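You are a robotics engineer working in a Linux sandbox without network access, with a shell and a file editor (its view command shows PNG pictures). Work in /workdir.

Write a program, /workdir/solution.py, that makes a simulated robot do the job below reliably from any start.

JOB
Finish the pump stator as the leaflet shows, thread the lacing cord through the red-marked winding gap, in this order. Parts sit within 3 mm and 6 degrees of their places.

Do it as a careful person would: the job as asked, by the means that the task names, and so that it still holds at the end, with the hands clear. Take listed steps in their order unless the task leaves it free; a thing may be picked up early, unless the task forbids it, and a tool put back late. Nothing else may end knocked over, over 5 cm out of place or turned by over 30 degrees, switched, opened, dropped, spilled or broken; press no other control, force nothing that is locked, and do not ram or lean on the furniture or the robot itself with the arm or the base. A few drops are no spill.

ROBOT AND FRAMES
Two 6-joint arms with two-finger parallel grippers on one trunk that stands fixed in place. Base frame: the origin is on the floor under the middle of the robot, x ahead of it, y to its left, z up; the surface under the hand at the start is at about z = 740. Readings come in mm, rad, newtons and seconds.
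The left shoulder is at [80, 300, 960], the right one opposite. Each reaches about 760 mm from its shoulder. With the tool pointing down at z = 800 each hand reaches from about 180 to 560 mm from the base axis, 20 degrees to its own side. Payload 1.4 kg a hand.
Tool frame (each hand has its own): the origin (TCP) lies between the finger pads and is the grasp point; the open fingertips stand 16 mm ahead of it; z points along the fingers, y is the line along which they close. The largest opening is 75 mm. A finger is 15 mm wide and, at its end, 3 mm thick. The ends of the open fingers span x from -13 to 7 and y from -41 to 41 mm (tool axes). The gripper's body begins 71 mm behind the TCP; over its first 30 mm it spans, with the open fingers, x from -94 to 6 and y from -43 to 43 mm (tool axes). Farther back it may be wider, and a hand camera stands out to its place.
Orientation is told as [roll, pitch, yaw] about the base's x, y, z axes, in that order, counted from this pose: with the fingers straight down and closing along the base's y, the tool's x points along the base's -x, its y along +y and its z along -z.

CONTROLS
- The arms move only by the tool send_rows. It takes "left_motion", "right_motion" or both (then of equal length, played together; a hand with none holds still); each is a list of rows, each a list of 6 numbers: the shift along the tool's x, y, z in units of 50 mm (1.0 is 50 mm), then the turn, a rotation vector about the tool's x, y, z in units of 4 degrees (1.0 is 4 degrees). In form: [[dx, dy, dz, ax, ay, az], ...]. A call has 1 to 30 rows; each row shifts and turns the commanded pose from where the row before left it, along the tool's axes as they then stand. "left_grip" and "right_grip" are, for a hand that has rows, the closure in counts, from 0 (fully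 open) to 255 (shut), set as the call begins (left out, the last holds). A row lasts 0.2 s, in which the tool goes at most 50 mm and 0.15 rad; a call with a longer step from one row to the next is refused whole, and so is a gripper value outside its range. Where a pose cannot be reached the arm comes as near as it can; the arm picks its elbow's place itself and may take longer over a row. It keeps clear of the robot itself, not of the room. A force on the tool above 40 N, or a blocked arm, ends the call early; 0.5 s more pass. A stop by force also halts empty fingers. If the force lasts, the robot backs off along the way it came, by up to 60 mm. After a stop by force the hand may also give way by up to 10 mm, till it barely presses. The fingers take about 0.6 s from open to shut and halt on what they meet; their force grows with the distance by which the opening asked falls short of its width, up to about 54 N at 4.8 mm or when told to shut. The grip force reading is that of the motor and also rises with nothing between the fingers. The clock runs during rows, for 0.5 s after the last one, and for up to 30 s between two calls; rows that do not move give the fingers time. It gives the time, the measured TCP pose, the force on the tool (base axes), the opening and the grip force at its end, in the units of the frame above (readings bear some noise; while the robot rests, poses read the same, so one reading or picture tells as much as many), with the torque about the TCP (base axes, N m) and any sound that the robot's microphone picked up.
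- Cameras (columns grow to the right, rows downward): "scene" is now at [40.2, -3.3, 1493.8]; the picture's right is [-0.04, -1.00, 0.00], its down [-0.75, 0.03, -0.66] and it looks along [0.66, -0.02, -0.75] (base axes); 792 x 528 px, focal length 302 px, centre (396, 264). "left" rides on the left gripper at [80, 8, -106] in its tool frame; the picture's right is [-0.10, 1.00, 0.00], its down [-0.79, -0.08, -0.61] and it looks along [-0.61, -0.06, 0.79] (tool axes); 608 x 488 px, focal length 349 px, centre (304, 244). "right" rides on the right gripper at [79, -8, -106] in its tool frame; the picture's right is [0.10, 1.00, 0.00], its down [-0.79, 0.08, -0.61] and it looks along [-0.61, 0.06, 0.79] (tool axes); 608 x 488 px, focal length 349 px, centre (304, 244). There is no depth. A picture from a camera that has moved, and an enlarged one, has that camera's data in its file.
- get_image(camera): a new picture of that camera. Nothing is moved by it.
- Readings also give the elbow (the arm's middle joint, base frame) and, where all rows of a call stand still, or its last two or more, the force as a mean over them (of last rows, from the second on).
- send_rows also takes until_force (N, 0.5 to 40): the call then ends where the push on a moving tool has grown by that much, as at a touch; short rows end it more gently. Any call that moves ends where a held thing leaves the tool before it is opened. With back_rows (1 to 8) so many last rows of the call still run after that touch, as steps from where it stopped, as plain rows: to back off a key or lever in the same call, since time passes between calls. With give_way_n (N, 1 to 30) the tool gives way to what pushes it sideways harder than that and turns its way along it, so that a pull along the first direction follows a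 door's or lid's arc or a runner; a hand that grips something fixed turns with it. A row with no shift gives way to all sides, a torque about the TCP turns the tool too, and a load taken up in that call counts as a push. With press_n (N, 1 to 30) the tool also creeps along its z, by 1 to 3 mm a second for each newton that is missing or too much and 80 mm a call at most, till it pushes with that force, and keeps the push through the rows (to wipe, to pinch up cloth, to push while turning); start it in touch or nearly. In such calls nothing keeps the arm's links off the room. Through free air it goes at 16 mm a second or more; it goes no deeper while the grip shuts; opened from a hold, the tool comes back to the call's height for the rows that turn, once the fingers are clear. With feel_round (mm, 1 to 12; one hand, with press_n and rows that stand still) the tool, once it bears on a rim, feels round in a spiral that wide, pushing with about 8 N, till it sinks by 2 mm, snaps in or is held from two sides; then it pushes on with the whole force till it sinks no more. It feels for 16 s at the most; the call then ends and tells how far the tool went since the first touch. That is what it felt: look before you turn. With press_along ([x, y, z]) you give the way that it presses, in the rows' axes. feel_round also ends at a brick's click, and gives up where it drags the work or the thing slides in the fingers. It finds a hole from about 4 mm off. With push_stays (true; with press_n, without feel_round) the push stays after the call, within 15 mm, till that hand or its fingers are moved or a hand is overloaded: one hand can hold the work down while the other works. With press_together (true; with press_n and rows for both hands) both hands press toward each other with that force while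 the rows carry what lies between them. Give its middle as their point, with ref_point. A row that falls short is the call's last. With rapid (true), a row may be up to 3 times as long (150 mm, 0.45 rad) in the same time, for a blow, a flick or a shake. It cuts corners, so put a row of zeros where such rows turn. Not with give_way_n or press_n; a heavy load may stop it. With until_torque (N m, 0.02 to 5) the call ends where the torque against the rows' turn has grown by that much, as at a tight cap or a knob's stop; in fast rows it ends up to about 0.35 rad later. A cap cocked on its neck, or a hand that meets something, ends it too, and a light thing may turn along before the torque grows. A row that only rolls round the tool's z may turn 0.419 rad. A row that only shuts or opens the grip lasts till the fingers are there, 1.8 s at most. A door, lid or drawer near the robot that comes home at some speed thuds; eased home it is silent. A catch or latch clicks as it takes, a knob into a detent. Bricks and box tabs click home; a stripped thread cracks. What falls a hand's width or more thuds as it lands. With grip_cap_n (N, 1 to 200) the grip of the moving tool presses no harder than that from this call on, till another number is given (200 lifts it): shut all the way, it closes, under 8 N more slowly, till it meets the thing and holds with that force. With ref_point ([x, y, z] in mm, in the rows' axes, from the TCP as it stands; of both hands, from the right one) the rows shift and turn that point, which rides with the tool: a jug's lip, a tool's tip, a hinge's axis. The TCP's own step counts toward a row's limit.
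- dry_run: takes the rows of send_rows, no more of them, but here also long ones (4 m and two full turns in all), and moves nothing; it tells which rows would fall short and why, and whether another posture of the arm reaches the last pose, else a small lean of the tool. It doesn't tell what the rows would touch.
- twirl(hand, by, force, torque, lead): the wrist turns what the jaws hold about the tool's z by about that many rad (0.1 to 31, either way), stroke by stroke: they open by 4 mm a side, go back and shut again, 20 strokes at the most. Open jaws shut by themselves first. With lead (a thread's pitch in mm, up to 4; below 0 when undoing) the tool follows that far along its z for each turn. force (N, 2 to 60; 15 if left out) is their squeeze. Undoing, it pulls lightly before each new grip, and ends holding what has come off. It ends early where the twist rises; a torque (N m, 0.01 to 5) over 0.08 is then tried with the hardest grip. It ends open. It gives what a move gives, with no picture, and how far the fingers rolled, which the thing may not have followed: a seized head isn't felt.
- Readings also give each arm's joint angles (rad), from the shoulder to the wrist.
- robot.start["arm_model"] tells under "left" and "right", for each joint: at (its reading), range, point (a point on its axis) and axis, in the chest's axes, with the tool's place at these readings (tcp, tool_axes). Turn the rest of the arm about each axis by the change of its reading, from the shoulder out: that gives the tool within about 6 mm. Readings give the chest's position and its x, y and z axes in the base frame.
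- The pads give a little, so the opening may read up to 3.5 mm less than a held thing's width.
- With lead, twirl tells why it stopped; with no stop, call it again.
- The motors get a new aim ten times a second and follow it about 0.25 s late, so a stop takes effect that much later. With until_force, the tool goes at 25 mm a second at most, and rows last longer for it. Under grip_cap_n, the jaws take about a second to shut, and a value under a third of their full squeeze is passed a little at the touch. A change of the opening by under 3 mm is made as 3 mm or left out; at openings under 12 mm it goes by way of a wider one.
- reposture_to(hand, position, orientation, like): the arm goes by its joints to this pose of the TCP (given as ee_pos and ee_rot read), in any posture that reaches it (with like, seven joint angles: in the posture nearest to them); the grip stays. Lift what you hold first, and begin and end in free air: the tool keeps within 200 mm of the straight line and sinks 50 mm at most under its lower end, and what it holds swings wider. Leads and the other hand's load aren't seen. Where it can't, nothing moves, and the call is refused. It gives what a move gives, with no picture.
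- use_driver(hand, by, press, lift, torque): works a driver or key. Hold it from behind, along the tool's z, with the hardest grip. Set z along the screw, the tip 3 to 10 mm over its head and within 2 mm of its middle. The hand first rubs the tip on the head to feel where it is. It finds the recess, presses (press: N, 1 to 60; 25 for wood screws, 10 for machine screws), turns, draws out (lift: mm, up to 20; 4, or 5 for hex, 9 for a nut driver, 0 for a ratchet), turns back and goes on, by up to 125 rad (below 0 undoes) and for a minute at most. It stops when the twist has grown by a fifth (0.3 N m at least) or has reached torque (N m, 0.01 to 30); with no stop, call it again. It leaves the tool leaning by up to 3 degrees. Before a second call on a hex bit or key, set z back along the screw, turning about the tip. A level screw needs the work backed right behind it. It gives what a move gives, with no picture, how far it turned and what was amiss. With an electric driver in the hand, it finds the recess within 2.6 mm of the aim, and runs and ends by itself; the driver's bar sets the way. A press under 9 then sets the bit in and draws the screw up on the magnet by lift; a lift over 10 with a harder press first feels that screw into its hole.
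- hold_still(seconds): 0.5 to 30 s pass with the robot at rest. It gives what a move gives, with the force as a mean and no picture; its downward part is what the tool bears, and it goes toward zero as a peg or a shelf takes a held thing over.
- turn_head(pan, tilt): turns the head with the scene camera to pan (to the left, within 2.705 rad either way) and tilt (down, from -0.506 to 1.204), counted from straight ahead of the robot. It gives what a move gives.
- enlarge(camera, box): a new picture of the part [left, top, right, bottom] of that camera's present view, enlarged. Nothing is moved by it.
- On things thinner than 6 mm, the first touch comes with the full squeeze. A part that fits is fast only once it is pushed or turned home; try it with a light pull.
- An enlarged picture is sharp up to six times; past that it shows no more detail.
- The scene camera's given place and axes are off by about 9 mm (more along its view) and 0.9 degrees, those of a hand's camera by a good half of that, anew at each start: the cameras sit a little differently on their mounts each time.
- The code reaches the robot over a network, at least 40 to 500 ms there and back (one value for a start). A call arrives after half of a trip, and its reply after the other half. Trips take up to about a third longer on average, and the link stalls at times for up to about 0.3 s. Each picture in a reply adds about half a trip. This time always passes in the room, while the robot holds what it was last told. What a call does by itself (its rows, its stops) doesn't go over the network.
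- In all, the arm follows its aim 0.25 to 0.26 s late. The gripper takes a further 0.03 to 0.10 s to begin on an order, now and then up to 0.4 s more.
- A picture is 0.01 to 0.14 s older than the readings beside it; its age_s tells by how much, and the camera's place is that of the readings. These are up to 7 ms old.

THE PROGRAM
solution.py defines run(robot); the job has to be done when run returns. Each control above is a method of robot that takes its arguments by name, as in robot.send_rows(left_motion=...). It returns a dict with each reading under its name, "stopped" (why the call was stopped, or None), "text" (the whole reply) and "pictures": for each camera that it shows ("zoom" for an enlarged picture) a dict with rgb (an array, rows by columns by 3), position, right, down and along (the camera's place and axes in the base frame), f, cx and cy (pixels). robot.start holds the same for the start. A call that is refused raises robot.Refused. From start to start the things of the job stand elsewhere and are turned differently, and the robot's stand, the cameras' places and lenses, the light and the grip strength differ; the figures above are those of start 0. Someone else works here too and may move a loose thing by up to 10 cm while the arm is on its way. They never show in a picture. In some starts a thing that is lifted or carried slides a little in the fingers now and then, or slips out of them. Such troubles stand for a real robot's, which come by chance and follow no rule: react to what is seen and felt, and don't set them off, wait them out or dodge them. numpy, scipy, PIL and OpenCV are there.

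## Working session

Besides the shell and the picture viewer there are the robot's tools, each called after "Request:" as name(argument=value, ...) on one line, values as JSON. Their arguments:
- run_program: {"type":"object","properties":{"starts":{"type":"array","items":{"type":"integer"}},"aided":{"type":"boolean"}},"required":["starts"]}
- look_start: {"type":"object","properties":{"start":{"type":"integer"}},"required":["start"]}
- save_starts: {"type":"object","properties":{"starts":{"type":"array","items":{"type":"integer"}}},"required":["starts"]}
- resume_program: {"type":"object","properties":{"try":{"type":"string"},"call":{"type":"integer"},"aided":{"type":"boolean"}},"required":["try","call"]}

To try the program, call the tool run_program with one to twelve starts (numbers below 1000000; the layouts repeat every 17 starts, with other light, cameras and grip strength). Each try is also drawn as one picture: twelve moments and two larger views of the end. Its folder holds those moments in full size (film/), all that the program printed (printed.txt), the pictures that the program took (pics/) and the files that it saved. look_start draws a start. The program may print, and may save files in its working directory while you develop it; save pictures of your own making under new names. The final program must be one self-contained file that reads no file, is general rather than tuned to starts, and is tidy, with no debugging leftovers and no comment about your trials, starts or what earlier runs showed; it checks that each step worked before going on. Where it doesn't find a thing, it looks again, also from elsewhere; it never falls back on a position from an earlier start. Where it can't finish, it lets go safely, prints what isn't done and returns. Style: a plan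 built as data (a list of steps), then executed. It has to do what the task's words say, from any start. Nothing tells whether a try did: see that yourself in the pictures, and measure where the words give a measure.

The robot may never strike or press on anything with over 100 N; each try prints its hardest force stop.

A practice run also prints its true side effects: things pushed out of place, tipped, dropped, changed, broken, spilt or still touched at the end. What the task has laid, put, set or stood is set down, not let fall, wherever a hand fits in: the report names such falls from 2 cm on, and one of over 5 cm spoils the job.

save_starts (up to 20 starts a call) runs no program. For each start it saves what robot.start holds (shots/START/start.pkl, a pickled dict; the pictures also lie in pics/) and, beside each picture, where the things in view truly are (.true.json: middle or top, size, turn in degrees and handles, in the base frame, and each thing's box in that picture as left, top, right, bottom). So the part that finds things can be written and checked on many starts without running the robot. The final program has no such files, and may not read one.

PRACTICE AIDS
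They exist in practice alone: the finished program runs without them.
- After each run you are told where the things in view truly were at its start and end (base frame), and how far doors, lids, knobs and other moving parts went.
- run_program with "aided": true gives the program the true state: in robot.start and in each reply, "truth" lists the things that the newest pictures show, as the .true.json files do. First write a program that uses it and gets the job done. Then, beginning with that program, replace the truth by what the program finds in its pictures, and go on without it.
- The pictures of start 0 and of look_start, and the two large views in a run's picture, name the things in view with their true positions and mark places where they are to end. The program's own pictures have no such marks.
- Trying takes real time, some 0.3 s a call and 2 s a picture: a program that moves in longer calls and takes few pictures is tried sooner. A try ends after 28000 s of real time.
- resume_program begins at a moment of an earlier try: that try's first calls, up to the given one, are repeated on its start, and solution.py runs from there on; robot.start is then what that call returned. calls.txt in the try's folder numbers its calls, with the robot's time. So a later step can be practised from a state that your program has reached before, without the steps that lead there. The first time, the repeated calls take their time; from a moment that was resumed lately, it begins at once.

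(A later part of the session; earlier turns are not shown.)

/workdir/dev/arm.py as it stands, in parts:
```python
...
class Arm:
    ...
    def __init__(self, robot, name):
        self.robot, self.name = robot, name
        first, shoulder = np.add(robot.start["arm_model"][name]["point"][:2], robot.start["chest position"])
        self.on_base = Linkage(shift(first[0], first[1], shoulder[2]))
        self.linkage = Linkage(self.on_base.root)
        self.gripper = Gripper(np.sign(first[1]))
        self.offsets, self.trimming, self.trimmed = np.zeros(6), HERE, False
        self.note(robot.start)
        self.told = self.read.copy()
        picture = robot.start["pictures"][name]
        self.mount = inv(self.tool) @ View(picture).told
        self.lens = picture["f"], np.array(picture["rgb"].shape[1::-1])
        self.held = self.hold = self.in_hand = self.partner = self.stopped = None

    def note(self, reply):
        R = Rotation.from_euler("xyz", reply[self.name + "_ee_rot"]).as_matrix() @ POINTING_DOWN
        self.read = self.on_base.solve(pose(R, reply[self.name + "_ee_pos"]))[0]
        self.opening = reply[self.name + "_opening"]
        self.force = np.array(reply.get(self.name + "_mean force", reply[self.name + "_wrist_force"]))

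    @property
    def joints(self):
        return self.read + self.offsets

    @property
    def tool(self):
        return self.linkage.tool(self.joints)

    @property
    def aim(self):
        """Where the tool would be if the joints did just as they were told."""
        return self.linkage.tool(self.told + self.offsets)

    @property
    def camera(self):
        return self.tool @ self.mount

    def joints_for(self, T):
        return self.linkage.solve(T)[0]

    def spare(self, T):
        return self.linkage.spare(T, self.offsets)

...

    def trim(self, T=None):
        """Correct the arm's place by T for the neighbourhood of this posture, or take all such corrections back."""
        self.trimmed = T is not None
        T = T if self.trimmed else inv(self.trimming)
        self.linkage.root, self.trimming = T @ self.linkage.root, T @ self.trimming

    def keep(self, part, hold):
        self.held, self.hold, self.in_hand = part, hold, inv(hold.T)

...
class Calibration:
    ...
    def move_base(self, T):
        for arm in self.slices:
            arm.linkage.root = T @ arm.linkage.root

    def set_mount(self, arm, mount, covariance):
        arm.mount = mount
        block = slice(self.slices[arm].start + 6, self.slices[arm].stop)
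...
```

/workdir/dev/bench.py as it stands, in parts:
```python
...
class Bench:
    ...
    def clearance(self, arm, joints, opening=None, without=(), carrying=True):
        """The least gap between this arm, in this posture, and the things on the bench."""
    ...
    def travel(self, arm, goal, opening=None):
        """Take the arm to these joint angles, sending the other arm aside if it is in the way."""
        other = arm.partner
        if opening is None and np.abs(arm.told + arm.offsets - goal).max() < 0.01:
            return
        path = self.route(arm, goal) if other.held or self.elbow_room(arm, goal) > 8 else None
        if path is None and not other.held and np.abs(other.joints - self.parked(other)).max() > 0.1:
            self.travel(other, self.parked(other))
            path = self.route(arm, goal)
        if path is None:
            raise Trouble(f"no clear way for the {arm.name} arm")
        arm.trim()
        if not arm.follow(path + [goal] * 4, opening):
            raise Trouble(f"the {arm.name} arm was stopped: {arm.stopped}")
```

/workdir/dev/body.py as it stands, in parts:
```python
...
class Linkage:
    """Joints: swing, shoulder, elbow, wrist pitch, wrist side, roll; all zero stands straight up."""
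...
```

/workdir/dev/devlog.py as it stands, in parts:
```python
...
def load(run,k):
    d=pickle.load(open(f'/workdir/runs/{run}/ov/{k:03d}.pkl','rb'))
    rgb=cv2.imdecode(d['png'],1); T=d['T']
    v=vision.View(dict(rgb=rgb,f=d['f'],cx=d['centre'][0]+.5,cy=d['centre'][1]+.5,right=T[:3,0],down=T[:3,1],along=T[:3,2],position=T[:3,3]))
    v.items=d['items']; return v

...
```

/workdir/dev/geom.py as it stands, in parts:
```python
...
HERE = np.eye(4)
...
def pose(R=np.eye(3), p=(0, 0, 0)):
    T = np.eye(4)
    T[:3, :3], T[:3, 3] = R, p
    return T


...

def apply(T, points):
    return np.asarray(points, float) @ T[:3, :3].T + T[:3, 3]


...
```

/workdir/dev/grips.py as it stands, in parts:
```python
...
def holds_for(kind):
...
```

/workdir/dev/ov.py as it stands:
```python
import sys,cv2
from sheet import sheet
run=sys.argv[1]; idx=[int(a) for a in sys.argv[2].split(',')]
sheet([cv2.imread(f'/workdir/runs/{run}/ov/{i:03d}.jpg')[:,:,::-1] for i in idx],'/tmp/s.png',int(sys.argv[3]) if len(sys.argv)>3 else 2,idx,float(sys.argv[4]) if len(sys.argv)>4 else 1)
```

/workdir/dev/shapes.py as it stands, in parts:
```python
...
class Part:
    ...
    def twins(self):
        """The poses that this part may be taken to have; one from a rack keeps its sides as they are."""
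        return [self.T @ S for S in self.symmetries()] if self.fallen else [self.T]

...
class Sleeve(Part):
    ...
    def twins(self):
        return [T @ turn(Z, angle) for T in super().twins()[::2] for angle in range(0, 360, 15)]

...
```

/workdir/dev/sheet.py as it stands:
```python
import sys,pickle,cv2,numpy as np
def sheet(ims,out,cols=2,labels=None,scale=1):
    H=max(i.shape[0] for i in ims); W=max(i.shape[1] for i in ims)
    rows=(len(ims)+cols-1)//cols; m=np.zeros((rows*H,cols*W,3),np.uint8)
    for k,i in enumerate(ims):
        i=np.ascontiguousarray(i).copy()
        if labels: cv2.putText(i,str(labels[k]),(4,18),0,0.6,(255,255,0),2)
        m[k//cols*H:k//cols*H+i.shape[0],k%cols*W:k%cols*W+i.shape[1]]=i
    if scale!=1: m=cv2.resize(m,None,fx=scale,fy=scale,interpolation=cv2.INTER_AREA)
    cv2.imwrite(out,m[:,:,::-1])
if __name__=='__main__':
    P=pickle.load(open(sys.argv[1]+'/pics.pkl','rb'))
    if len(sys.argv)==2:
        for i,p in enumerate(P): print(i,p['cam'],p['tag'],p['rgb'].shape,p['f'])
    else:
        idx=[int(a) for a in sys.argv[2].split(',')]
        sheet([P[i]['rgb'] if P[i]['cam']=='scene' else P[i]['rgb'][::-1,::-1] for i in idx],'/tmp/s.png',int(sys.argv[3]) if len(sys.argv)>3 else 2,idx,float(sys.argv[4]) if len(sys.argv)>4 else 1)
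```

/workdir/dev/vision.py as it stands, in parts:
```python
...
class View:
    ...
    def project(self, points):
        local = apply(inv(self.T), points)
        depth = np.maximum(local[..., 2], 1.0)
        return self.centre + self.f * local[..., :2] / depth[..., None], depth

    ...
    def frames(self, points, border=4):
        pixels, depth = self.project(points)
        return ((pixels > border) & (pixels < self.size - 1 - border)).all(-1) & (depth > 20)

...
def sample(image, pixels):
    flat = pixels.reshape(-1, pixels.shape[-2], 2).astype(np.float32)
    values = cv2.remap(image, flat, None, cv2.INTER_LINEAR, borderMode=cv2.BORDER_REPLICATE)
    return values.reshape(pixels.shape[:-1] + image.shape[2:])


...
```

```bash
cd /workdir; grep -v 'CHECK' runs/017_start18/log.txt | cut -c7-170 | sed -n '/yellow sleeve on/,$p'; echo; grep -v 'settle\|  lower\|CHECK' runs/017_start24/log.txt | cut -c7-170 | sed -n '/red sleeve on/,$p'
```

```text
c205 t362 ===== yellow sleeve on its lead 
c205 t362 chain 2.01 [('right', 15)] 3.00 
c207 t371 look right yellow sleeve 0.96 47 [-8.23 -4.42 -1.21  0.3   0.67  0.24] [0.64 3.61 0.8 ] [ov68]
c209 t376 settle [-4.54 -4.07 -4.18 -0.95  1.3  -0.29] 
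c210 t378 settle [-1.49 -1.64  2.79 -2.01  2.15 -0.23] 
c211 t379 settle [-0.98 -0.51  4.62 -2.84  2.73 -0.25] 
c212 t380 settle [-3.06 -1.18  2.56 -3.63  3.77 -0.5 ] 
c213 t382 settle [-2.5  -0.66  1.34 -4.62  4.67 -0.58] 
c215 t383 look right yellow sleeve 0.98 80 [ 2.23  0.95 -0.76 -0.63  0.5  -0.21] [0.52 1.69 0.14] [ov69]
c216 t386 settle [-3.13 -3.23 -2.02 -1.56  1.45 -0.04] 
c217 t387 settle [-3.2  -2.53  1.85 -1.98  2.26 -0.41] 
c218 t388 settle [-2.78 -1.02  3.57 -2.88  2.89 -0.35] 
c219 t390 settle [-1.87 -0.21  1.98 -3.81  3.73 -0.83] 
c220 t391 settle [-3.12 -0.97  1.68 -4.46  4.9  -0.87] 
c222 t394 closed 6.00 [ 2.25  1.33  0.58 -4.16  3.7   5.25] [-0.64  0.7   0.62] 
c224 t397 held yellow sleeve 0.80 51 [ 0.25  0.22  0.53  0.11 -0.13 -0.11] | wide 0.93 64 [ 1.24  0.26 -1.75  0.17 -1.79 -0.24] SLID [ov70]
c224 t397 chain 4.13 [('right', 40)] 3.00 
c227 t410 stator right 0.62 28 [-0.29  0.01 -1.1  -0.05 -0.17  0.12] [ov71]
c227 t410 held yellow sleeve 0.91 64 [ 0.16 -0.03 -0.34 -0.1  -0.23 -0.05] | wide 0.93 65 [-1.32 -0.1  -0.7  -0.16  0.16 -0.08]  [ov72]
c227 t410 AT [-16.35   4.22  32.82   0.19  -0.08  -0.59] 
c227 t410   lower [-16.94  -0.3  -22.96] lag [ -3.29 -10.61  -1.19] [-0.56 -0.61  0.01] 
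c228 t413   lower [-18.81   0.85   6.21] lag [-4.18 -9.56 -6.4 ] [2.28 0.76 1.34] 
c229 t413 stator right 0.97 84 [ 0.83  3.08 -1.26 -0.17 -0.22  0.18] [ov73]
c229 t413 held yellow sleeve 0.62 50 [-0.55  0.26  0.4   0.15  0.49 -0.14] | wide 0.85 66 [-5.11 -0.16 -0.61 -0.63  2.22 -0.55] SLID [ov74]
c229 t413 AT [-15.19   5.3   -0.93   0.9   -2.1   -1.75] 
c229 t413   lower [-16.57   0.78   1.73] lag [-4.11 -9.27 -6.19] [2.28 0.76 1.34] 
c230 t413 stator right 0.57 49 [-0.18  0.35 -1.44 -0.06  0.04  0.04] [ov75]
c230 t413 held yellow sleeve 0.73 51 [-0.09 -0.13  0.38 -0.31  0.14 -0.08] | wide 0.90 73 [-0.35 -0.18 -6.26 -0.57 -3.72 -0.21] SLID [ov76]
c230 t413 AT [-15.99   5.56  -0.91   2.48   1.33  -1.89] 
c230 t413   lower [-17.36   0.81 -10.3 ] lag [-4.11 -9.27 -6.19] [2.28 0.76 1.34] 
c231 t416   lower [-39.44   0.19  25.33] lag [-4.34 -7.21 -2.72] [2.07 1.03 0.38] 
c231 t416 ENTRY [-38.05  10.39 -33.33   1.84   1.94  -3.87] 
c231 t416   lower [-39.44   0.19 -17.67] lag [-4.34 -7.21 -2.72] [2.07 1.03 0.38] 
c232 t418   lower [-59.69  -5.49  12.47] lag [-0.28 -5.12  5.3 ] [1.16 0.1  1.04] 
c232 t418 RELEASE [-59.08  10.15 -63.47   1.34   2.25  -6.2 ] 
c233 t418 before [ov77]
c236 t424 stator right 0.36 43 [ 0.49 -0.53 -2.57 -0.09  0.04 -0.03] [ov78]
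c236 t424 SEATED 0.40 39 [ 0.92  3.15 -0.09  0.29 -0.06  0.03] [ov79]
c236 t424 TRUTH red lead sleeve [571.0, 106.0, 896.0] yaw -27.00 tilt 0 [873.0, 918.0] 
c236 t424 TRUTH yellow lead sleeve [532.0, 42.0, 805.0] yaw 51.00 tilt 0 [782.0, 827.0] 
c236 t424 ===== blue sleeve on its lead 
c236 t424 chain 0.00 [('right', 3)] 3.00 
c238 t430 look right blue sleeve 0.00 0 [ 0.  0.  0.  0. -0.  0.] None [ov80]
c238 t430 TROUBLE the blue sleeve is not where it was 

c142 t266 ===== red sleeve on its lead 
c142 t266 chain 2.15 [('left', 4)] 3.00 
c146 t286 look left red sleeve 0.82 59 [ -2.15 -15.93   3.62   0.33   0.73  -0.04] [0.23 1.82 0.87] [ov51]
c150 t291 look left red sleeve 0.92 90 [ 1.75  2.72  3.58 -1.05  0.12 -0.35] [0.21 0.81 0.31] [ov52]
c154 t297 closed 6.00 [ 0.96 -0.36  0.09  0.07 -0.06 -0.01] [-2.69  3.86  0.35] 
c156 t300 held red sleeve 0.97 67 [-1.34 -0.91 -0.1  -0.46  0.78 -0.53] | wide 0.97 67 [-2.   -0.83  0.19 -0.52 -0.1  -0.65]  [ov53]
c156 t300 chain 0.00 [('left', 40)] 3.00 
c158 t306 stator left 1.00 24 [ 0.54  0.88 -0.63  0.05  0.01  0.05] [ov54]
c158 t306 held red sleeve 0.97 67 [-0.91 -0.96 -0.27 -0.65  0.53 -0.4 ] | wide 0.96 66 [-2.28 -0.81  0.27 -0.64  0.06 -0.48]  [ov55]
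c158 t306 AT [ 1.13 -0.92 36.36  0.36  0.39  0.29] 
c164 t314 stator left 0.80 93 [-0.13 -0.15 -1.48 -0.04  0.09  0.14] [ov56]
c164 t314 held red sleeve 1.00 69 [-0.89 -0.97 -0.25 -0.6   0.47 -0.46] | wide 0.99 67 [-1.75 -0.87  0.12 -0.64 -0.53 -0.54]  [ov57]
c164 t314 AT [ 0.3   0.03 13.23 -0.03  0.3  -0.02] 
c169 t320 stator left 0.82 129 [-0.23 -0.4  -0.08  0.07 -0.01  0.02] [ov58]
c169 t320 held red sleeve 0.99 68 [-1.1  -0.95 -0.15 -0.58  0.61 -0.46] | wide 0.99 68 [-1.2  -0.93 -0.04 -0.7  -1.07 -0.58]  [ov59]
c169 t320 AT [ 0.54 -0.09  4.81 -0.14  0.1  -0.06] 
c173 t326 ENTRY [ 0.72  0.22 -7.17 -0.12  0.12 -0.1 ] 
c181 t336 RELEASE [ -0.38   0.36 -52.19  -0.21   0.12  -0.13] 
c182 t336 before [ov60]
c183 t337 TEXT ['heard: thud'] 
c185 t341 stator left 0.88 76 [-0.01 -0.08  0.66 -0.02  0.01 -0.1 ] [ov61]
c185 t341 SEATED 0.39 11 [-0.22  0.53 -0.34 -0.91 -0.4   0.  ] [ov62]
c185 t341 ===== yellow sleeve on its lead 
c185 t341 chain 3.36 [('left', 6)] 3.00 
c187 t353 look left yellow sleeve 0.48 32 [ 1.24 -2.99  3.25  0.16  0.71 -0.01] [0.35 6.65 1.06] [ov63]
c187 t353 TROUBLE the yellow sleeve is not where it was 
```

```bash
cd /workdir; python3 dev/ov.py 017_start18 68,69,70,71,72,74,77,80 4 0.7; cp /tmp/s.png /tmp/s1.png;  python3 dev/ov.py 017_start24 51,52,53,55,59,60,62,63 4 0.7; python3 -c "
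import cv2,numpy as np
cv2.imwrite('/tmp/s.png',np.vstack([cv2.imread('/tmp/s1.png'),cv2.imread('/tmp/s.png')]))"
```

```text
(no output)
```

View /tmp/s.png

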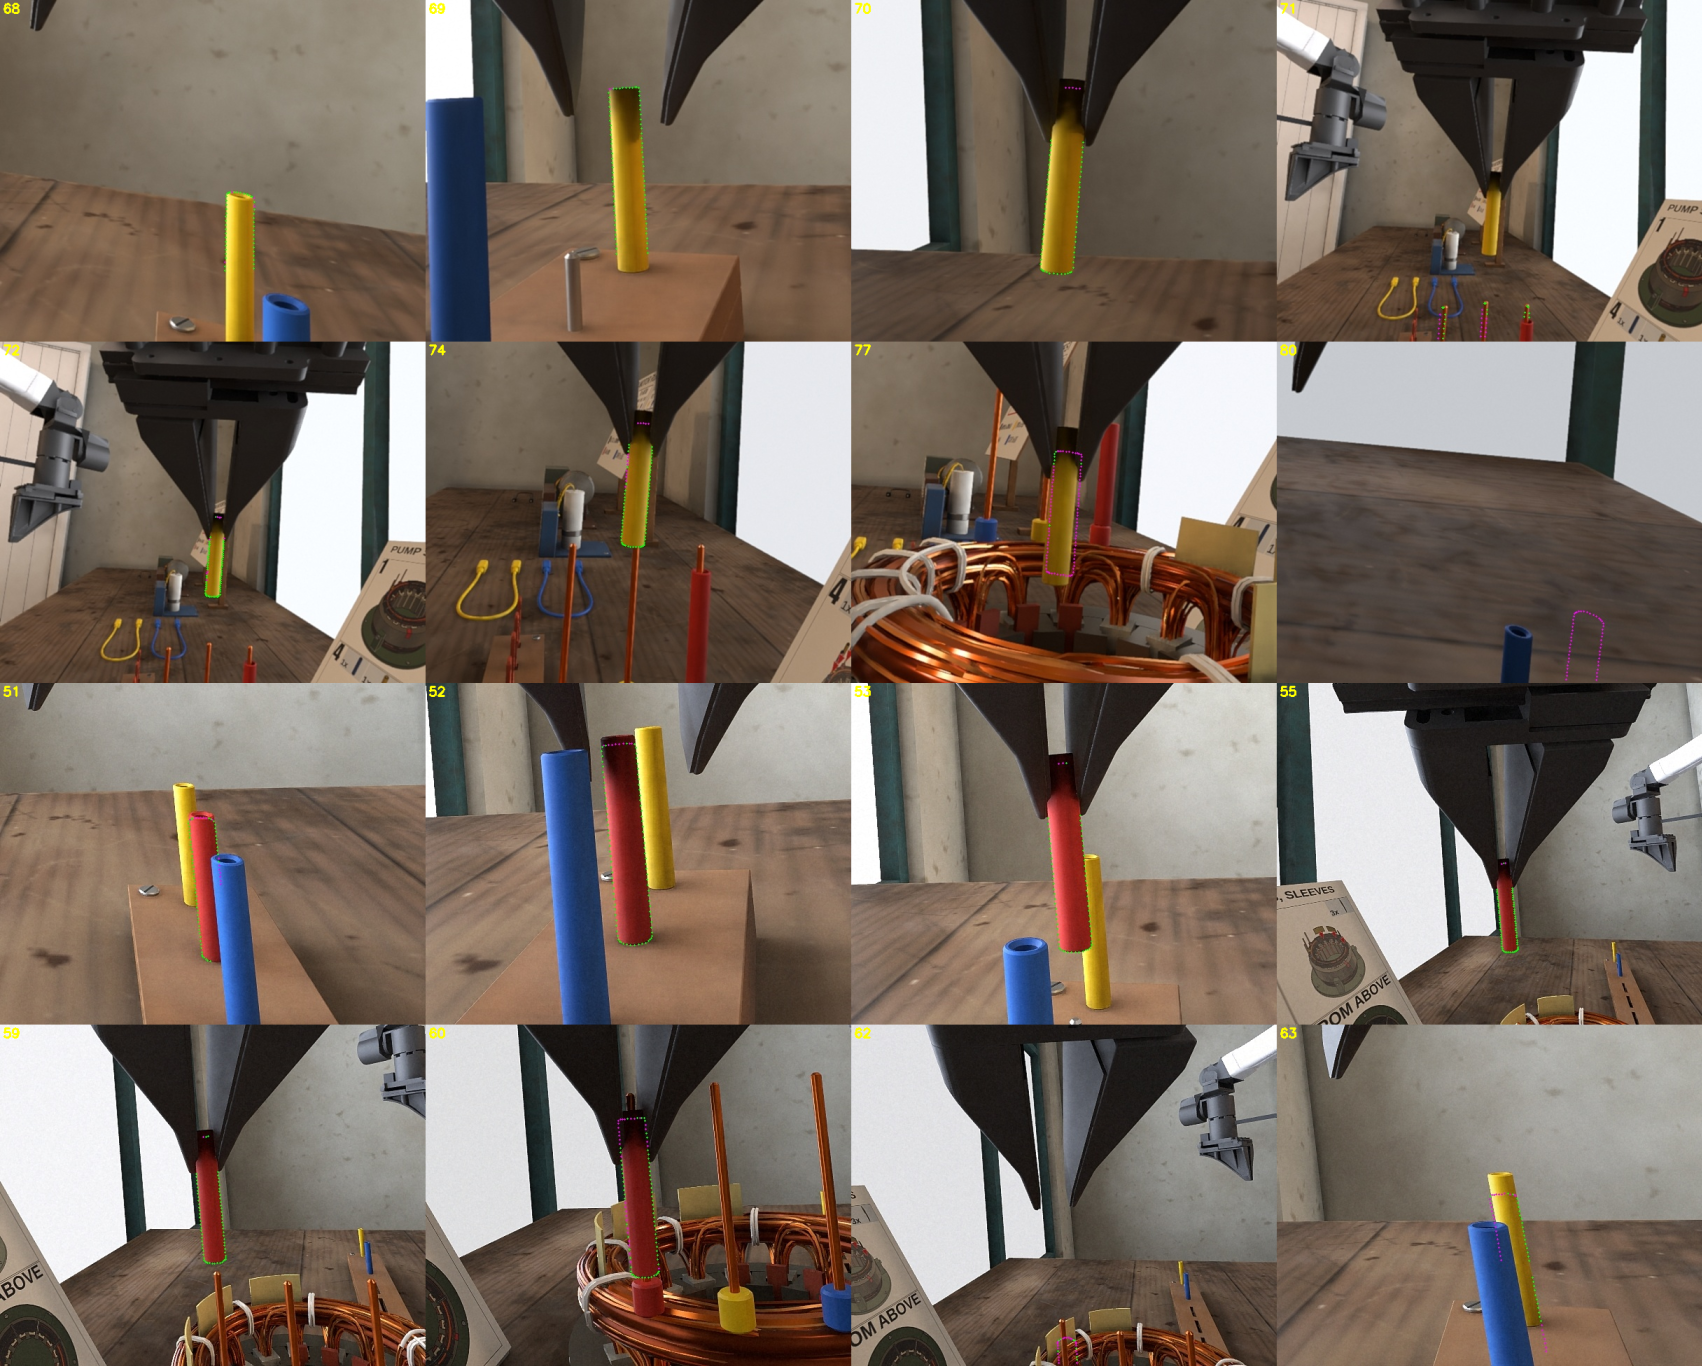

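```bash
cd /workdir; sed -n 205,212p runs/017_start18/calls.txt | cut -c1-300; cat runs/017_start18/printed.txt | head; grep CHECKPOINT runs/017_start18/log.txt | cut -c1-80; cat > /tmp/a.py <<'E'
import devlog,pickle
devlog.STATE['offline']=True
from work import *
for c in (205,226):
    b=pickle.load(open(f'/workdir/runs/017_start18/cp/{c}.pkl','rb'))
    a=b.arms[1]
    print(c,'read',np.degrees(a.read),'told',np.degrees(a.told),'off',np.degrees(a.offsets), a.spare(a.aim))
    if c==205:
        p=[p for p in b.parts if isinstance(p,YellowSleeve)][0]
        h=holds_for(YellowSleeve)[15]
        print(h.T)
        for T in p.twins():
            s=a.spare(T@h.T)
            if s>6: print(s,np.degrees(a.joints_for(T@h.T)))
print(np.degrees(Linkage.LOW),np.degrees(Linkage.HIGH))
d=pickle.load(open('/workdir/shots/0/start.pkl','rb')); print(d['arm_model']['right'])
E
dev/py /tmp/a.py
```

```text
205 362.4 s enlarge
206 371.4 s send_rows
207 371.5 s enlarge
208 374.6 s send_rows
209 376.2 s send_rows
210 377.6 s send_rows
211 379.1 s send_rows
212 380.5 s send_rows
  139 c30 t92 CHECKPOINT 30 setup 
  189 c43 t122 CHECKPOINT 43 approach 
  221 c53 t133 CHECKPOINT 53 mouth 
  267 c69 t154 CHECKPOINT 69 release 
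  275 c73 t158 CHECKPOINT 73 placed 
  323 c85 t189 CHECKPOINT 85 approach 
  347 c95 t200 CHECKPOINT 95 mouth 
  381 c104 t211 CHECKPOINT 104 mouth 
  421 c117 t227 CHECKPOINT 117 mouth 
  432 c120 t233 CHECKPOINT 120 release 
  441 c124 t238 CHECKPOINT 124 placed 
  479 c137 t263 CHECKPOINT 137 approach 
  513 c150 t278 CHECKPOINT 150 mouth 
  531 c156 t287 CHECKPOINT 156 release 
  538 c160 t292 CHECKPOINT 160 placed 
  581 c172 t320 CHECKPOINT 172 approach 
  605 c182 t332 CHECKPOINT 182 mouth 
  659 c201 t356 CHECKPOINT 201 release 
  667 c205 t362 CHECKPOINT 205 placed 
  749 c226 t410 CHECKPOINT 226 approach 
  760 c230 t413 CHECKPOINT 230 mouth 
  767 c232 t418 CHECKPOINT 232 release 
  774 c236 t424 CHECKPOINT 236 placed 
205 read [40.05 42.29 50.88 29.18  4.86  0.61] told [40.23 42.37 49.87 29.66  5.32  0.51] off [-1.78  0.43  0.49  2.23 -2.37 -0.01] 50.520091560494734
[[ 0.5  -0.   -0.87  9.53]
 [-0.   -1.    0.   -0.  ]
 [-0.87  0.   -0.5  46.5 ]
 [ 0.    0.    0.    1.  ]]
45.62209465155605 [ 0.9  45.52 79.93 58.25 60.01 94.63]
55.44022490390151 [  0.42  35.3  100.92  21.77  57.57  64.76]
73.52760416917454 [ -1.61  29.98 115.81  -7.34  48.53  40.44]
71.21991080408353 [ -5.43  27.63 125.31 -25.95  34.66  23.27]
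60.39083366971203 [-10.96  26.62 130.73 -36.05  17.66  10.39]
57.05919752097062 [-17.54  26.33 132.39 -39.01  -0.93  -0.71]
61.21872875703474 [-24.06  26.62 130.31 -35.16 -19.43 -11.91]
72.90978795080922 [-29.42  27.69 124.47 -24.11 -36.13 -25.13]
81.00471242687999 [-33.05  30.25 114.44  -4.38 -49.53 -42.94]
64.28156653545888 [-34.9   36.06  98.88  25.75 -57.89 -67.98]
39.51148028026695 [-35.23  46.74  77.46  62.1  -59.58 -97.71]
226 read [ 32.55  46.01  35.01  45.9  -33.03 -25.66] told [ 33.36  50.25  26.85  50.05 -32.45 -25.37] off [-1.78  0.43  0.49  2.23 -2.37 -0.01] 25.407217459030846
[-143.24  -85.94    0.    -73.91  -87.66 -117.46] [143.24 117.46 160.43 101.41  87.66 117.46]
{'at': [-0.00367, 0.47421, 0.0, 1.62385, 1.04074, 1.57394, -0.00157], 'range': [[-2.58309, 3.01942], [-1.53589, 2.05949], [0.0, 0.0], [0.03491, 3.05433], [-1.53589, 1.53589], [0.03491, 3.10669], [-2.05949, 2.05949]], 'point': [[60.0, -300.0, -40.9], [80.0, -300.0, 0.0], [80.0, -300.0, 0.0], [200.5, -300.5, 234.9], [442.4, -301.4, 163.4], [482.2, -301.5, 89.6], [442.7, -301.5, 54.1]], 'axis': [[0.0, 0.0, 1.0], [0.0036, 1.0, 0.0], [0.0, 0.0, 0.0], [0.0036, 1.0, 0.0], [0.0036, 1.0, 0.0], [-1.0, 0.0036, -0.0027], [0.0027, -0.0032, -1.0]], 'slides': [False, False, False, False, False, False, False], 'tcp': [399.1, -301.8, -77.0], 'tool_axes': [[-1.0, 0.002, -0.0027], [0.002, 1.0, -0.0032], [0.0027, -0.0032, -1.0]]}
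```

```bash
cd /workdir; ls runs/017_start18/film runs/017_start18/pics | head -30; cat runs/017_start18/printed.txt | head -5; python3 -c "
from PIL import Image
import glob
for f in sorted(glob.glob('/workdir/runs/017_start18/film/*')): print(f,Image.open(f).size)"
```

```text
runs/017_start18/film:
00_0s.png
01_17s.png
02_55s.png
03_80s.png
04_108s.png
05_129s.png
06_166s.png
07_199s.png
08_249s.png
09_292s.png
10_362s.png
11_430s.png

runs/017_start18/pics:
000_left.json
000_left.png
000_right.json
000_right.png
000_scene.json
000_scene.png
001_zoom.json
001_zoom.png
003_zoom.json
003_zoom.png
006_scene.json
006_scene.png
007_zoom.json
007_zoom.png
008_zoom.json
/workdir/runs/017_start18/film/00_0s.png (640, 400)
/workdir/runs/017_start18/film/01_17s.png (640, 400)
/workdir/runs/017_start18/film/02_55s.png (640, 400)
/workdir/runs/017_start18/film/03_80s.png (640, 400)
/workdir/runs/017_start18/film/04_108s.png (640, 400)
/workdir/runs/017_start18/film/05_129s.png (640, 400)
/workdir/runs/017_start18/film/06_166s.png (640, 400)
/workdir/runs/017_start18/film/07_199s.png (640, 400)
/workdir/runs/017_start18/film/08_249s.png (640, 400)
/workdir/runs/017_start18/film/09_292s.png (640, 400)
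/workdir/runs/017_start18/film/10_362s.png (640, 400)
/workdir/runs/017_start18/film/11_430s.png (640, 400)
```

```bash
cd /workdir; cat > /tmp/a.py <<'E'
import devlog,pickle
devlog.STATE['offline']=True
from work import *
b=pickle.load(open(f'/workdir/runs/017_start18/cp/205.pkl','rb'))
a=b.arms[1]; a.trim()
for k in (68,69,70):
    v=devlog.load('017_start18',k)
    T=v.T@inv(a.mount); j=a.joints_for(T)
    print(k,T[:3,3],np.degrees(j-a.offsets),b.clearance(a,j,21,[p for p in b.parts if isinstance(p,YellowSleeve)]))
    print([f[:3,3].round() for f in a.linkage.frames(j)], v.T[:3,3])
print([(p.NAME,p.T[:3,3].round()) for p in b.parts])
E
dev/py /tmp/a.py; cat runs/017_start18/pics/215_zoom.json | head -50; ls runs/017_start18/pics | tail -40
```

```text
68 [ -10.03 -397.42   29.52] [ 9.42 40.69 72.58 52.42 61.43 77.62] 30
[array([-475., -347.,  127.]), array([-456., -344.,  127.]), array([-284., -318.,  325.]), array([ -57., -283.,  222.]), array([ -43., -281.,  150.]), array([ -43., -281.,  150.]), array([ -10., -398.,   29.])] [ -51.93 -267.99   14.77]
69 [ -77.43 -448.75  -24.98] [  1.31  29.43 107.58  13.31  54.13  65.47] 25.170063508341258
[array([-475., -347.,  127.]), array([-455., -347.,  127.]), array([-324., -346.,  355.]), array([-155., -343.,  169.]), array([-122., -343.,  103.]), array([-122., -343.,  103.]), array([ -77., -449.,  -25.])] [-120.01 -318.88  -31.67]
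70 [ -72.2  -458.87    4.92] [ -0.35  25.17 105.7   17.19  53.26  62.99] 30
[array([-475., -347.,  127.]), array([-455., -348.,  127.]), array([-342., -350.,  364.]), array([-153., -353.,  197.]), array([-118., -353.,  132.]), array([-118., -353.,  132.]), array([ -72., -459.,    5.])] [-114.98 -329.06   -1.88]
[('blue sleeve', array([ -67., -391.,  -75.])), ('yellow sleeve', array([ -67., -465.,  -75.])), ('red sleeve', array([25., 61., 39.])), ('phase separator', array([55., 23., 17.])), ('phase separator', array([ 23., -55.,  17.])), ('phase separator', array([ 55., -23.,  17.])), ('slot wedge', array([-51., 282., -87.])), ('slot wedge', array([-51., 210., -87.])), ('slot wedge', array([-51., 139., -87.])), ('slot wedge', array([-51., 318., -87.])), ('slot wedge', array([-51., 174., -87.])), ('slot wedge', array([-51., 246., -87.]))]
179_zoom.json
179_zoom.png
186_zoom.json
186_zoom.png
189_zoom.json
189_zoom.png
192_zoom.json
192_zoom.png
195_zoom.json
195_zoom.png
202_zoom.json
202_zoom.png
204_zoom.json
204_zoom.png
212_zoom.json
212_zoom.png
214_zoom.json
214_zoom.png
235_zoom.json
235_zoom.png
239_zoom.json
239_zoom.png
241_zoom.json
241_zoom.png
250_zoom.json
250_zoom.png
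259_zoom.json
259_zoom.png
263_zoom.json
263_zoom.png
265_zoom.json
265_zoom.png
266_zoom.json
266_zoom.png
269_zoom.json
269_zoom.png
272_zoom.json
272_zoom.png
274_zoom.json
274_zoom.pngcat: runs/017_start18/pics/215_zoom.json: No such file or directory
```

View /workdir/runs/017_start18/film.png

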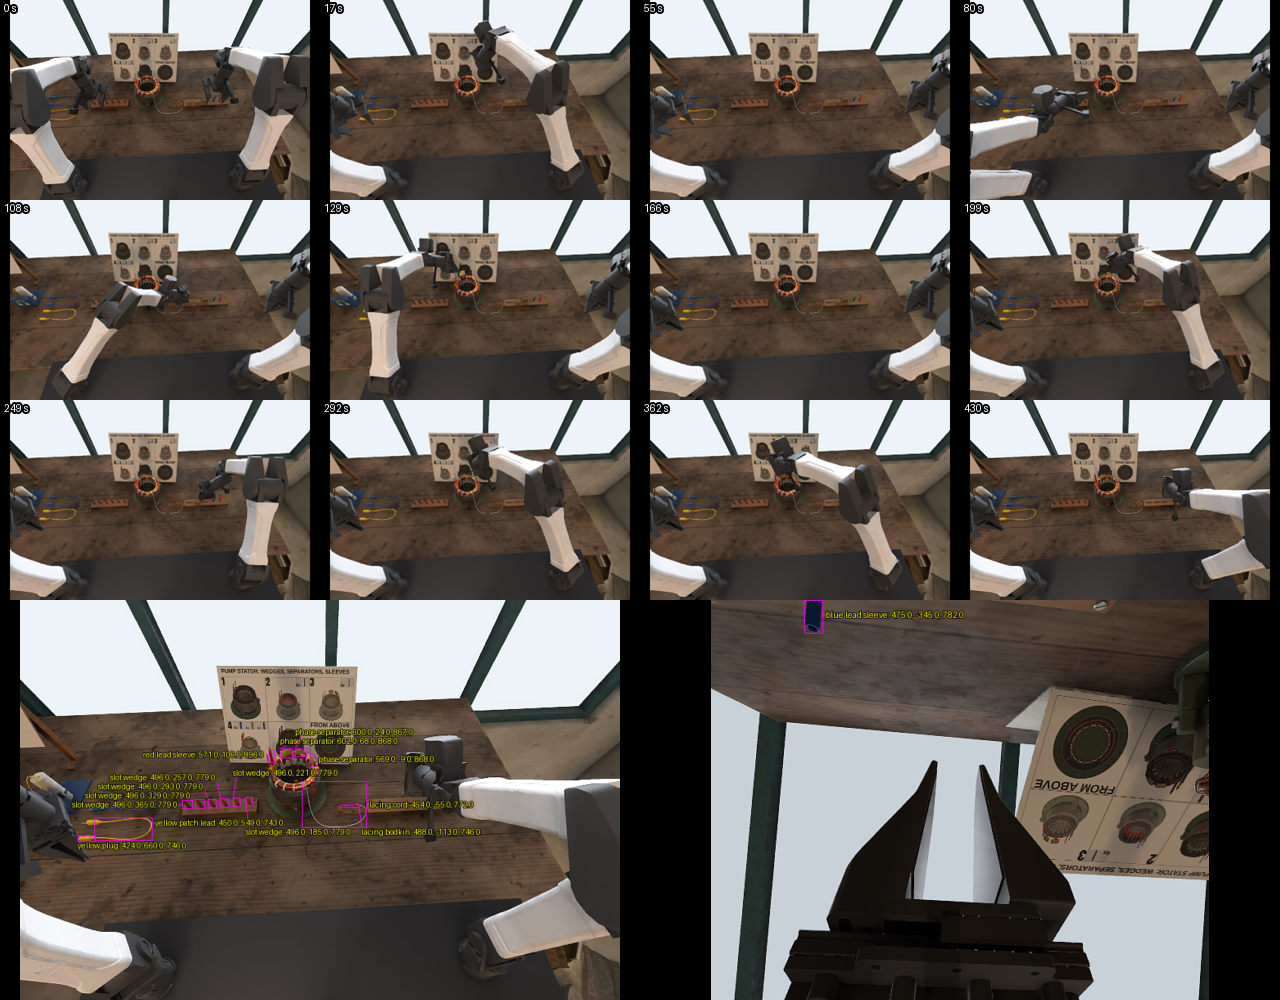

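```bash
cd /workdir; cat > /tmp/a.py <<'E'
import devlog,pickle,glob
devlog.STATE['offline']=True
from work import *
for c in (30,73,124,160,205,226,236):
    b=pickle.load(open(f'/workdir/runs/017_start18/cp/{c}.pkl','rb'))
    print(c,[f"{np.abs(M[:3,:3].T@M[:3,:3]-np.eye(3)).max():.1e}" for a in b.arms for M in (a.linkage.root,a.trimming,a.mount)])
E
dev/py /tmp/a.py
```

```text
30 ['5.4e-13', '5.4e-13', '1.6e-15', '2.3e-13', '2.3e-13', '4.5e-16']
73 ['3.5e-10', '3.5e-10', '1.6e-15', '4.6e-13', '4.6e-13', '4.7e-16']
124 ['7.0e-10', '7.0e-10', '1.3e-15', '2.4e-08', '2.4e-08', '5.6e-16']
160 ['7.0e-10', '7.0e-10', '1.8e-15', '1.6e-05', '1.6e-05', '8.9e-16']
205 ['7.0e-10', '7.0e-10', '1.8e-15', '3.4e-03', '3.4e-03', '1.0e-15']
226 ['7.0e-10', '7.0e-10', '1.8e-15', '2.7e-02', '2.7e-02', '1.0e-15']
236 ['7.0e-10', '7.0e-10', '1.6e-15', '7.7e-02', '7.7e-02', '7.8e-16']
```

```bash
cd /workdir
ls runs/002_start0/pics runs/003_start7/pics | head -80; ls pics | head
```

```text
runs/002_start0/pics:
000_left.json
000_left.png
000_right.json
000_right.png
000_scene.json
000_scene.png
001_zoom.json
001_zoom.png
002_zoom.json
002_zoom.png
003_zoom.json
003_zoom.png
004_zoom.json
004_zoom.png
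005_zoom.json
005_zoom.png
006_zoom.json
006_zoom.png
007_zoom.json
007_zoom.png
008_zoom.json
008_zoom.png

runs/003_start7/pics:
000_left.json
000_left.png
000_right.json
000_right.png
000_scene.json
000_scene.png
```

```bash
cd /workdir; python3 -c "
import cv2,numpy as np
ims=[cv2.resize(cv2.imread(f'runs/002_start0/pics/00{k}_zoom.png'),(792,528)) for k in (1,2,3,4)]
cv2.imwrite('/tmp/s.png',np.vstack([np.hstack(ims[:2]),np.hstack(ims[2:])]))"
```

```text
(no output)
```

View /tmp/s.png

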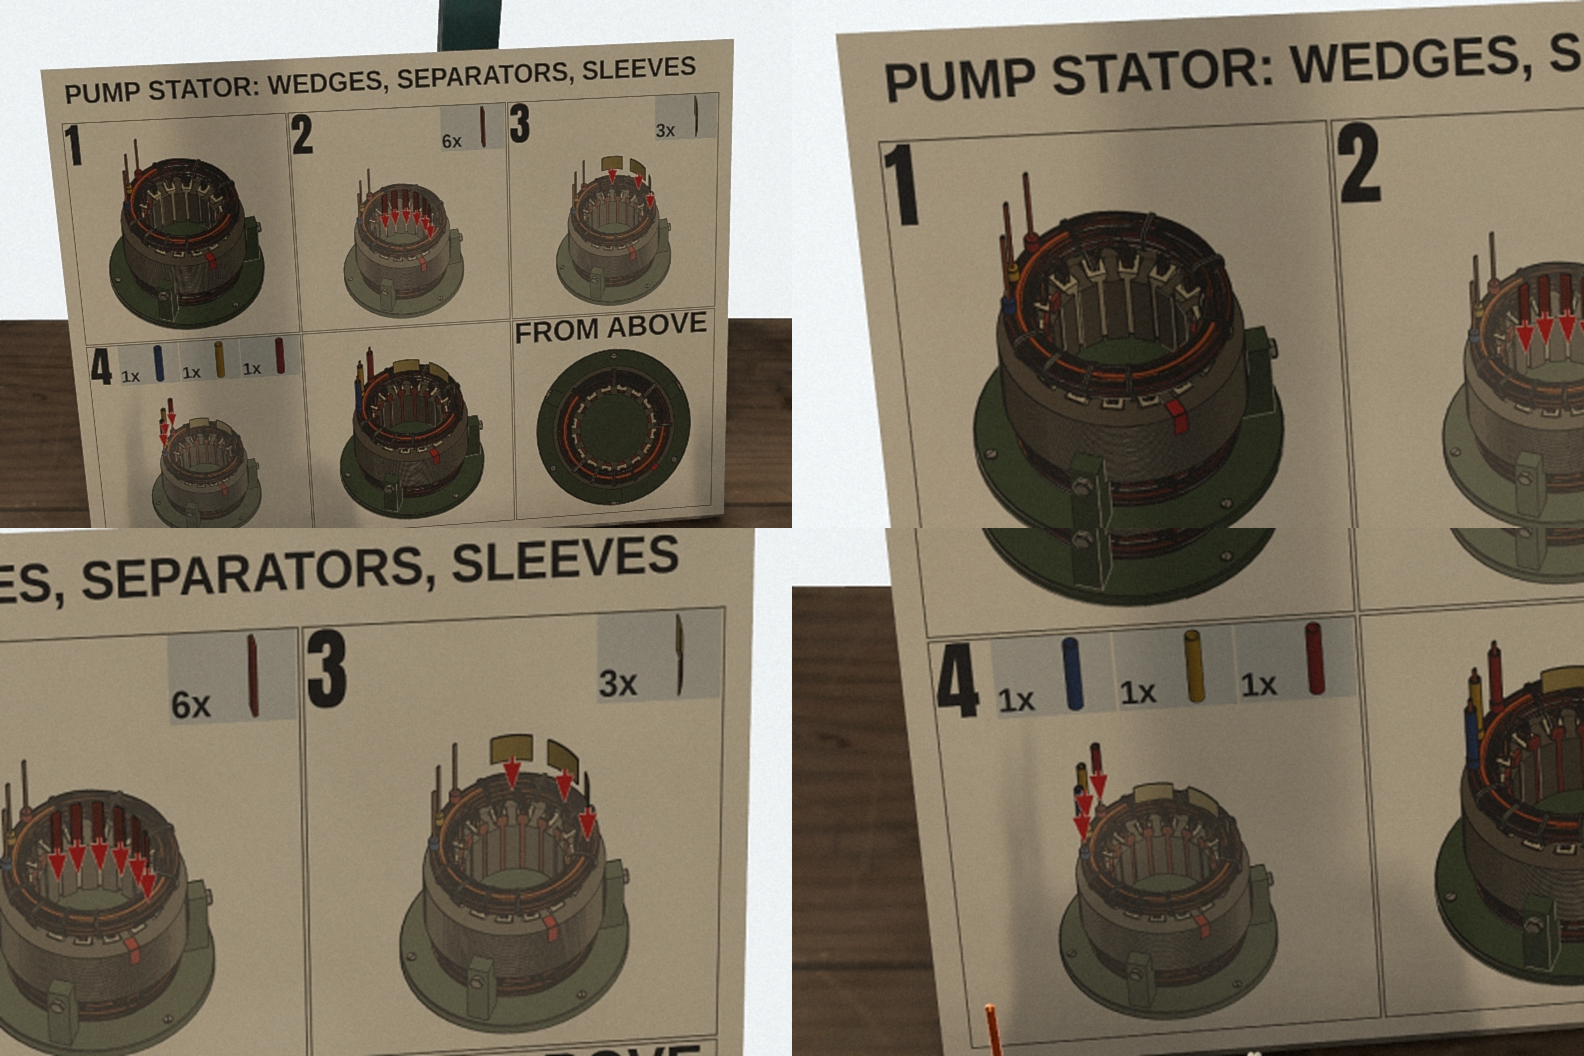

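```bash
cd /workdir/dev; python3 - <<'E'
import re
s=open('arm.py').read()
s=s.replace("self.offsets, self.trimming, self.trimmed = np.zeros(6), HERE, False","self.offsets, self.untrimmed = np.zeros(6), None")
old=s[s.index("    def trim(self, T=None):"):s.index("    def keep(self")]
new='''    @property
    def trimmed(self):
        return self.untrimmed is not None

    def trim(self, T):
        """Correct the arm's place by T, for the neighbourhood of this posture."""
        if not self.trimmed:
            self.untrimmed = self.linkage.root
        self.linkage.root = squared(T @ self.linkage.root)

    def untrim(self):
        if self.trimmed:
            self.linkage.root, self.untrimmed = self.untrimmed, None

'''
s=s.replace(old,new)
s=s.replace("""            arm.linkage.root = T @ arm.linkage.root
""","""            arm.linkage.root = T @ arm.linkage.root
            if arm.trimmed:
                arm.untrimmed = T @ arm.untrimmed
""")
open('arm.py','w').write(s)
s=open('geom.py').read()
s=s.replace('''def apply(T, points):''','''def squared(T):
    """T with the rounding errors taken out of its axes."""
    return pose(Rotation.from_matrix(T[:3, :3]).as_matrix(), T[:3, 3])


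def apply(T, points):''')
open('geom.py','w').write(s)
s=open('bench.py').read()
s=s.replace("        arm.trim()\n","        arm.untrim()\n")
open('bench.py','w').write(s)
E
cat > /tmp/a.py <<'E'
import devlog,pickle,glob
devlog.STATE['offline']=True
from work import *
for run,k in (('017_start0',53),('017_start0',65),('017_start0',77),('017_start18',70),('017_start24',53)):
    v=devlog.load(run,k); n,T=v.items[0]
    px=v.project(apply(T,[(0,0,z) for z in np.arange(36,52,0.7)]))[0]
    print(run,k,n); print(' '.join('%d,%d,%d'%tuple(c) for c in sample(v.plain,px[None])[0]))
E
./py /tmp/a.py; grep -n 'held' ../runs/016_start18/log.txt | cut -c7-170 | head -20
```

```text
017_start0 53 RedSleeve
72,14,8 71,15,9 71,15,8 71,14,9 68,14,8 68,14,8 66,12,7 64,13,7 60,11,6 57,10,6 55,10,5 51,7,4 49,8,5 40,5,3 32,5,3 23,2,0 20,2,1 15,0,0 9,0,0 5,0,0 174,174,170 195,194,190 194,194,190
017_start0 65 YellowSleeve
57,39,1 50,34,0 48,32,1 43,29,1 33,21,1 27,17,2 24,14,1 18,11,0 18,11,1 16,9,0 15,8,0 16,8,0 14,7,0 13,6,0 14,8,1 13,6,0 135,120,99 134,117,95 113,98,76 135,118,96 135,119,95 116,104,86 121,108,90
017_start0 77 BlueSleeve
18,34,57 18,35,57 17,34,57 18,34,56 16,32,53 14,30,50 12,27,44 9,21,36 9,20,34 8,17,30 7,15,27 5,11,21 3,7,14 2,4,8 1,3,7 2,4,7 9,13,12 43,53,49 44,55,51 44,52,48 41,48,45 38,46,42 39,48,44
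017_start18 70 YellowSleeve
69,47,2 66,45,3 59,41,2 56,38,2 53,35,2 45,30,2 36,22,1 31,19,2 25,15,1 21,12,0 22,13,1 20,12,0 20,11,1 19,10,0 19,10,0 20,11,1 17,9,0 93,84,70 93,83,68 94,83,70 93,83,69 93,83,70 92,81,67
017_start24 53 RedSleeve
115,26,22 107,25,21 93,20,17 77,14,12 71,16,12 60,11,8 50,7,6 43,6,4 41,7,5 42,10,8 36,5,4 35,4,2 31,3,1 32,5,5 34,7,6 26,1,1 17,3,2 163,155,144 164,157,145 162,157,146 165,158,147 161,156,144 166,160,148
54 c42 t118 held slot wedge 1.00 107 [-0.6   0.24 -0.24 -0.04  0.33  0.51] | wide 0.99 107 [-0.34  0.25 -0.3  -0.03 -0.31  0.87]  [ov14]
67 c44 t126 held slot wedge 1.00 107 [-0.15  0.36 -0.33  0.12  0.13  0.51] | wide 1.00 108 [ 0.07  0.35 -0.38  0.15 -0.36  0.19]  [ov16]
81 c50 t133 held slot wedge 0.84 90 [-0.25  0.36 -0.31  0.12  0.24  0.42] | wide 0.84 90 [-0.52  0.33 -0.25  0.07  0.8   0.89]  [ov18]
89 c54 t138 held slot wedge 0.93 63 [ 0.66  0.56 -0.2   0.32 -0.29  0.34] | wide 0.97 66 [ 3.84  0.76  0.02  0.5  -2.57  0.41]  [ov20]
01 c60 t146 held slot wedge 1.00 12 [-0.15  0.19 -0.26  0.09  0.13  0.07] | wide 0.92 12 [-1.05  0.19 -0.35  0.12  0.58  0.1 ]  [ov22]
59 c81 t184 held slot wedge 1.00 112 [ 0.46  0.11  0.41  0.03 -0.19 -0.13] | wide 1.00 111 [ 0.37  0.11  0.44  0.08  0.63 -0.17]  [ov27]
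71 c83 t190 held slot wedge 0.99 111 [ 0.18  0.18  0.46  0.15 -0.06 -0.15] | wide 0.98 109 [ 0.02  0.19  0.5   0.22  0.94 -0.34]  [ov29]
87 c89 t198 held slot wedge 0.75 84 [ 0.25  0.12  0.45  0.1  -0.15 -0.06] | wide 0.75 83 [ 0.18  0.12  0.48  0.12  0.38 -0.11]  [ov31]
299 c93 t203 held slot wedge 0.83 93 [ 0.28  0.04  0.48  0.04 -0.17 -0.06] | wide 0.83 92 [ 0.21  0.05  0.5   0.07  0.34 -0.13]  [ov33]
312 c97 t208 held slot wedge 0.76 65 [ 0.43  0.06  0.5   0.08 -0.28 -0.08] | wide 0.78 66 [ 0.62  0.04  0.52  0.09 -0.04 -0.14]  [ov35]
```

```bash
cd /workdir; python3 - <<'E'
import json,glob
f=glob.glob('shots/0/pics/*scene*.true.json')[0]
d=json.load(open(f))
ts=d if isinstance(d,list) else d.get('things',d)
print(type(d), list(d)[:10] if isinstance(d,dict) else '')
for t in ts:
    if 'wedge' in t['name'] or 'sleeve' in t['name'] or 'separator' in t['name']: continue
    print(json.dumps(t)[:600])
E
ls shots; for k in $(ls shots | sort -n); do python3 - <<E
import json,glob
d=json.load(open(glob.glob('/workdir/shots/$k/pics/*scene*.true.json')[0])); ts=d if isinstance(d,list) else d['things']
for t in ts:
    if 'bodkin' in t['name']: print($k,{a:t[a] for a in t if a not in ('name','box')})
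E
done
```

```text
<class 'dict'> ['time_s', 'things']
{"name": "lacing cord", "centre": [500.0, -54.0, 772.0], "corners": [[511.0, -155.0, 747.0], [551.0, 23.0, 862.0], [502.0, -5.0, 746.0], [471.0, -144.0, 741.0]], "top_z": 868.0, "box": [375, 276, 439, 327]}
{"name": "red-marked winding gap", "top": [554.0, 4.0, 843.0], "size": [13.0, 16.0], "yaw": -45.0}
{"name": "lacing bodkin", "centre": [517.0, -105.0, 755.0], "size": [58.0, 5.0, 3.0], "yaw": -91.0, "tilt": 0, "foot_top_z": [754.0, 757.0], "box": [411, 307, 430, 309]}
{"name": "yellow patch lead", "centre": [500.0, 549.0, 743.0], "corners": [[478.0, 490.0, 742.0], [522.0, 490.0, 742.0], [526.0, 631.0, 746.0], [474.0, 631.0, 746.0]], "top_z": 746.0, "box": [167, 308, 208, 332]}
{"name": "blue patch lead", "centre": [600.0, 549.0, 743.0], "corners": [[578.0, 490.0, 742.0], [622.0, 490.0, 742.0], [626.0, 631.0, 746.0], [574.0, 631.0, 746.0]], "top_z": 746.0, "box": [167, 280, 220, 301]}
{"name": "blue plug", "centre": [626.0, 660.0, 746.0], "size": [13.0, 13.0, 60.0], "yaw": 0.0, "tilt": 90, "foot_top_z": [740.0, 753.0], "box": [159, 280, 175, 286]}
0
1
10
11
12
13
14
15
16
2
3
4
5
6
7
8
9
0 {'centre': [517.0, -105.0, 755.0], 'size': [58.0, 5.0, 3.0], 'yaw': -91.0, 'tilt': 0, 'foot_top_z': [754.0, 757.0]}
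1 {'centre': [488.0, -113.0, 746.0], 'size': [58.0, 5.0, 3.0], 'yaw': -91.0, 'tilt': 90, 'foot_top_z': [744.0, 749.0]}
2 {'centre': [481.0, -153.0, 755.0], 'size': [58.0, 5.0, 3.0], 'yaw': -86.0, 'tilt': 0, 'foot_top_z': [754.0, 757.0]}
3 {'centre': [539.0, -152.0, 746.0], 'size': [58.0, 5.0, 3.0], 'yaw': -94.0, 'tilt': 90, 'foot_top_z': [744.0, 749.0]}
4 {'centre': [479.0, -106.0, 755.0], 'size': [58.0, 5.0, 3.0], 'yaw': -87.0, 'tilt': 0, 'foot_top_z': [754.0, 757.0]}
5 {'centre': [480.0, -117.0, 755.0], 'size': [58.0, 5.0, 3.0], 'yaw': -86.0, 'tilt': 0, 'foot_top_z': [754.0, 757.0]}
7 {'centre': [419.0, -19.0, 755.0], 'size': [58.0, 5.0, 3.0], 'yaw': -89.0, 'tilt': 18, 'foot_top_z': [744.0, 765.0]}
9 {'centre': [474.0, -108.0, 755.0], 'size': [58.0, 5.0, 3.0], 'yaw': -86.0, 'tilt': 0, 'foot_top_z': [754.0, 757.0]}
13 {'centre': [474.0, -102.0, 755.0], 'size': [58.0, 5.0, 3.0], 'yaw': -95.0, 'tilt': 0, 'foot_top_z': [754.0, 757.0]}
14 {'centre': [533.0, -153.0, 755.0], 'size': [58.0, 5.0, 3.0], 'yaw': -92.0, 'tilt': 0, 'foot_top_z': [754.0, 757.0]}
15 {'centre': [473.0, -118.0, 754.0], 'size': [58.0, 5.0, 3.0], 'yaw': -88.0, 'tilt': 18, 'foot_top_z': [744.0, 765.0]}
16 {'centre': [443.0, -6.0, 742.0], 'size': [58.0, 5.0, 3.0], 'yaw': -90.0, 'tilt': 90, 'foot_top_z': [740.0, 745.0]}
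```

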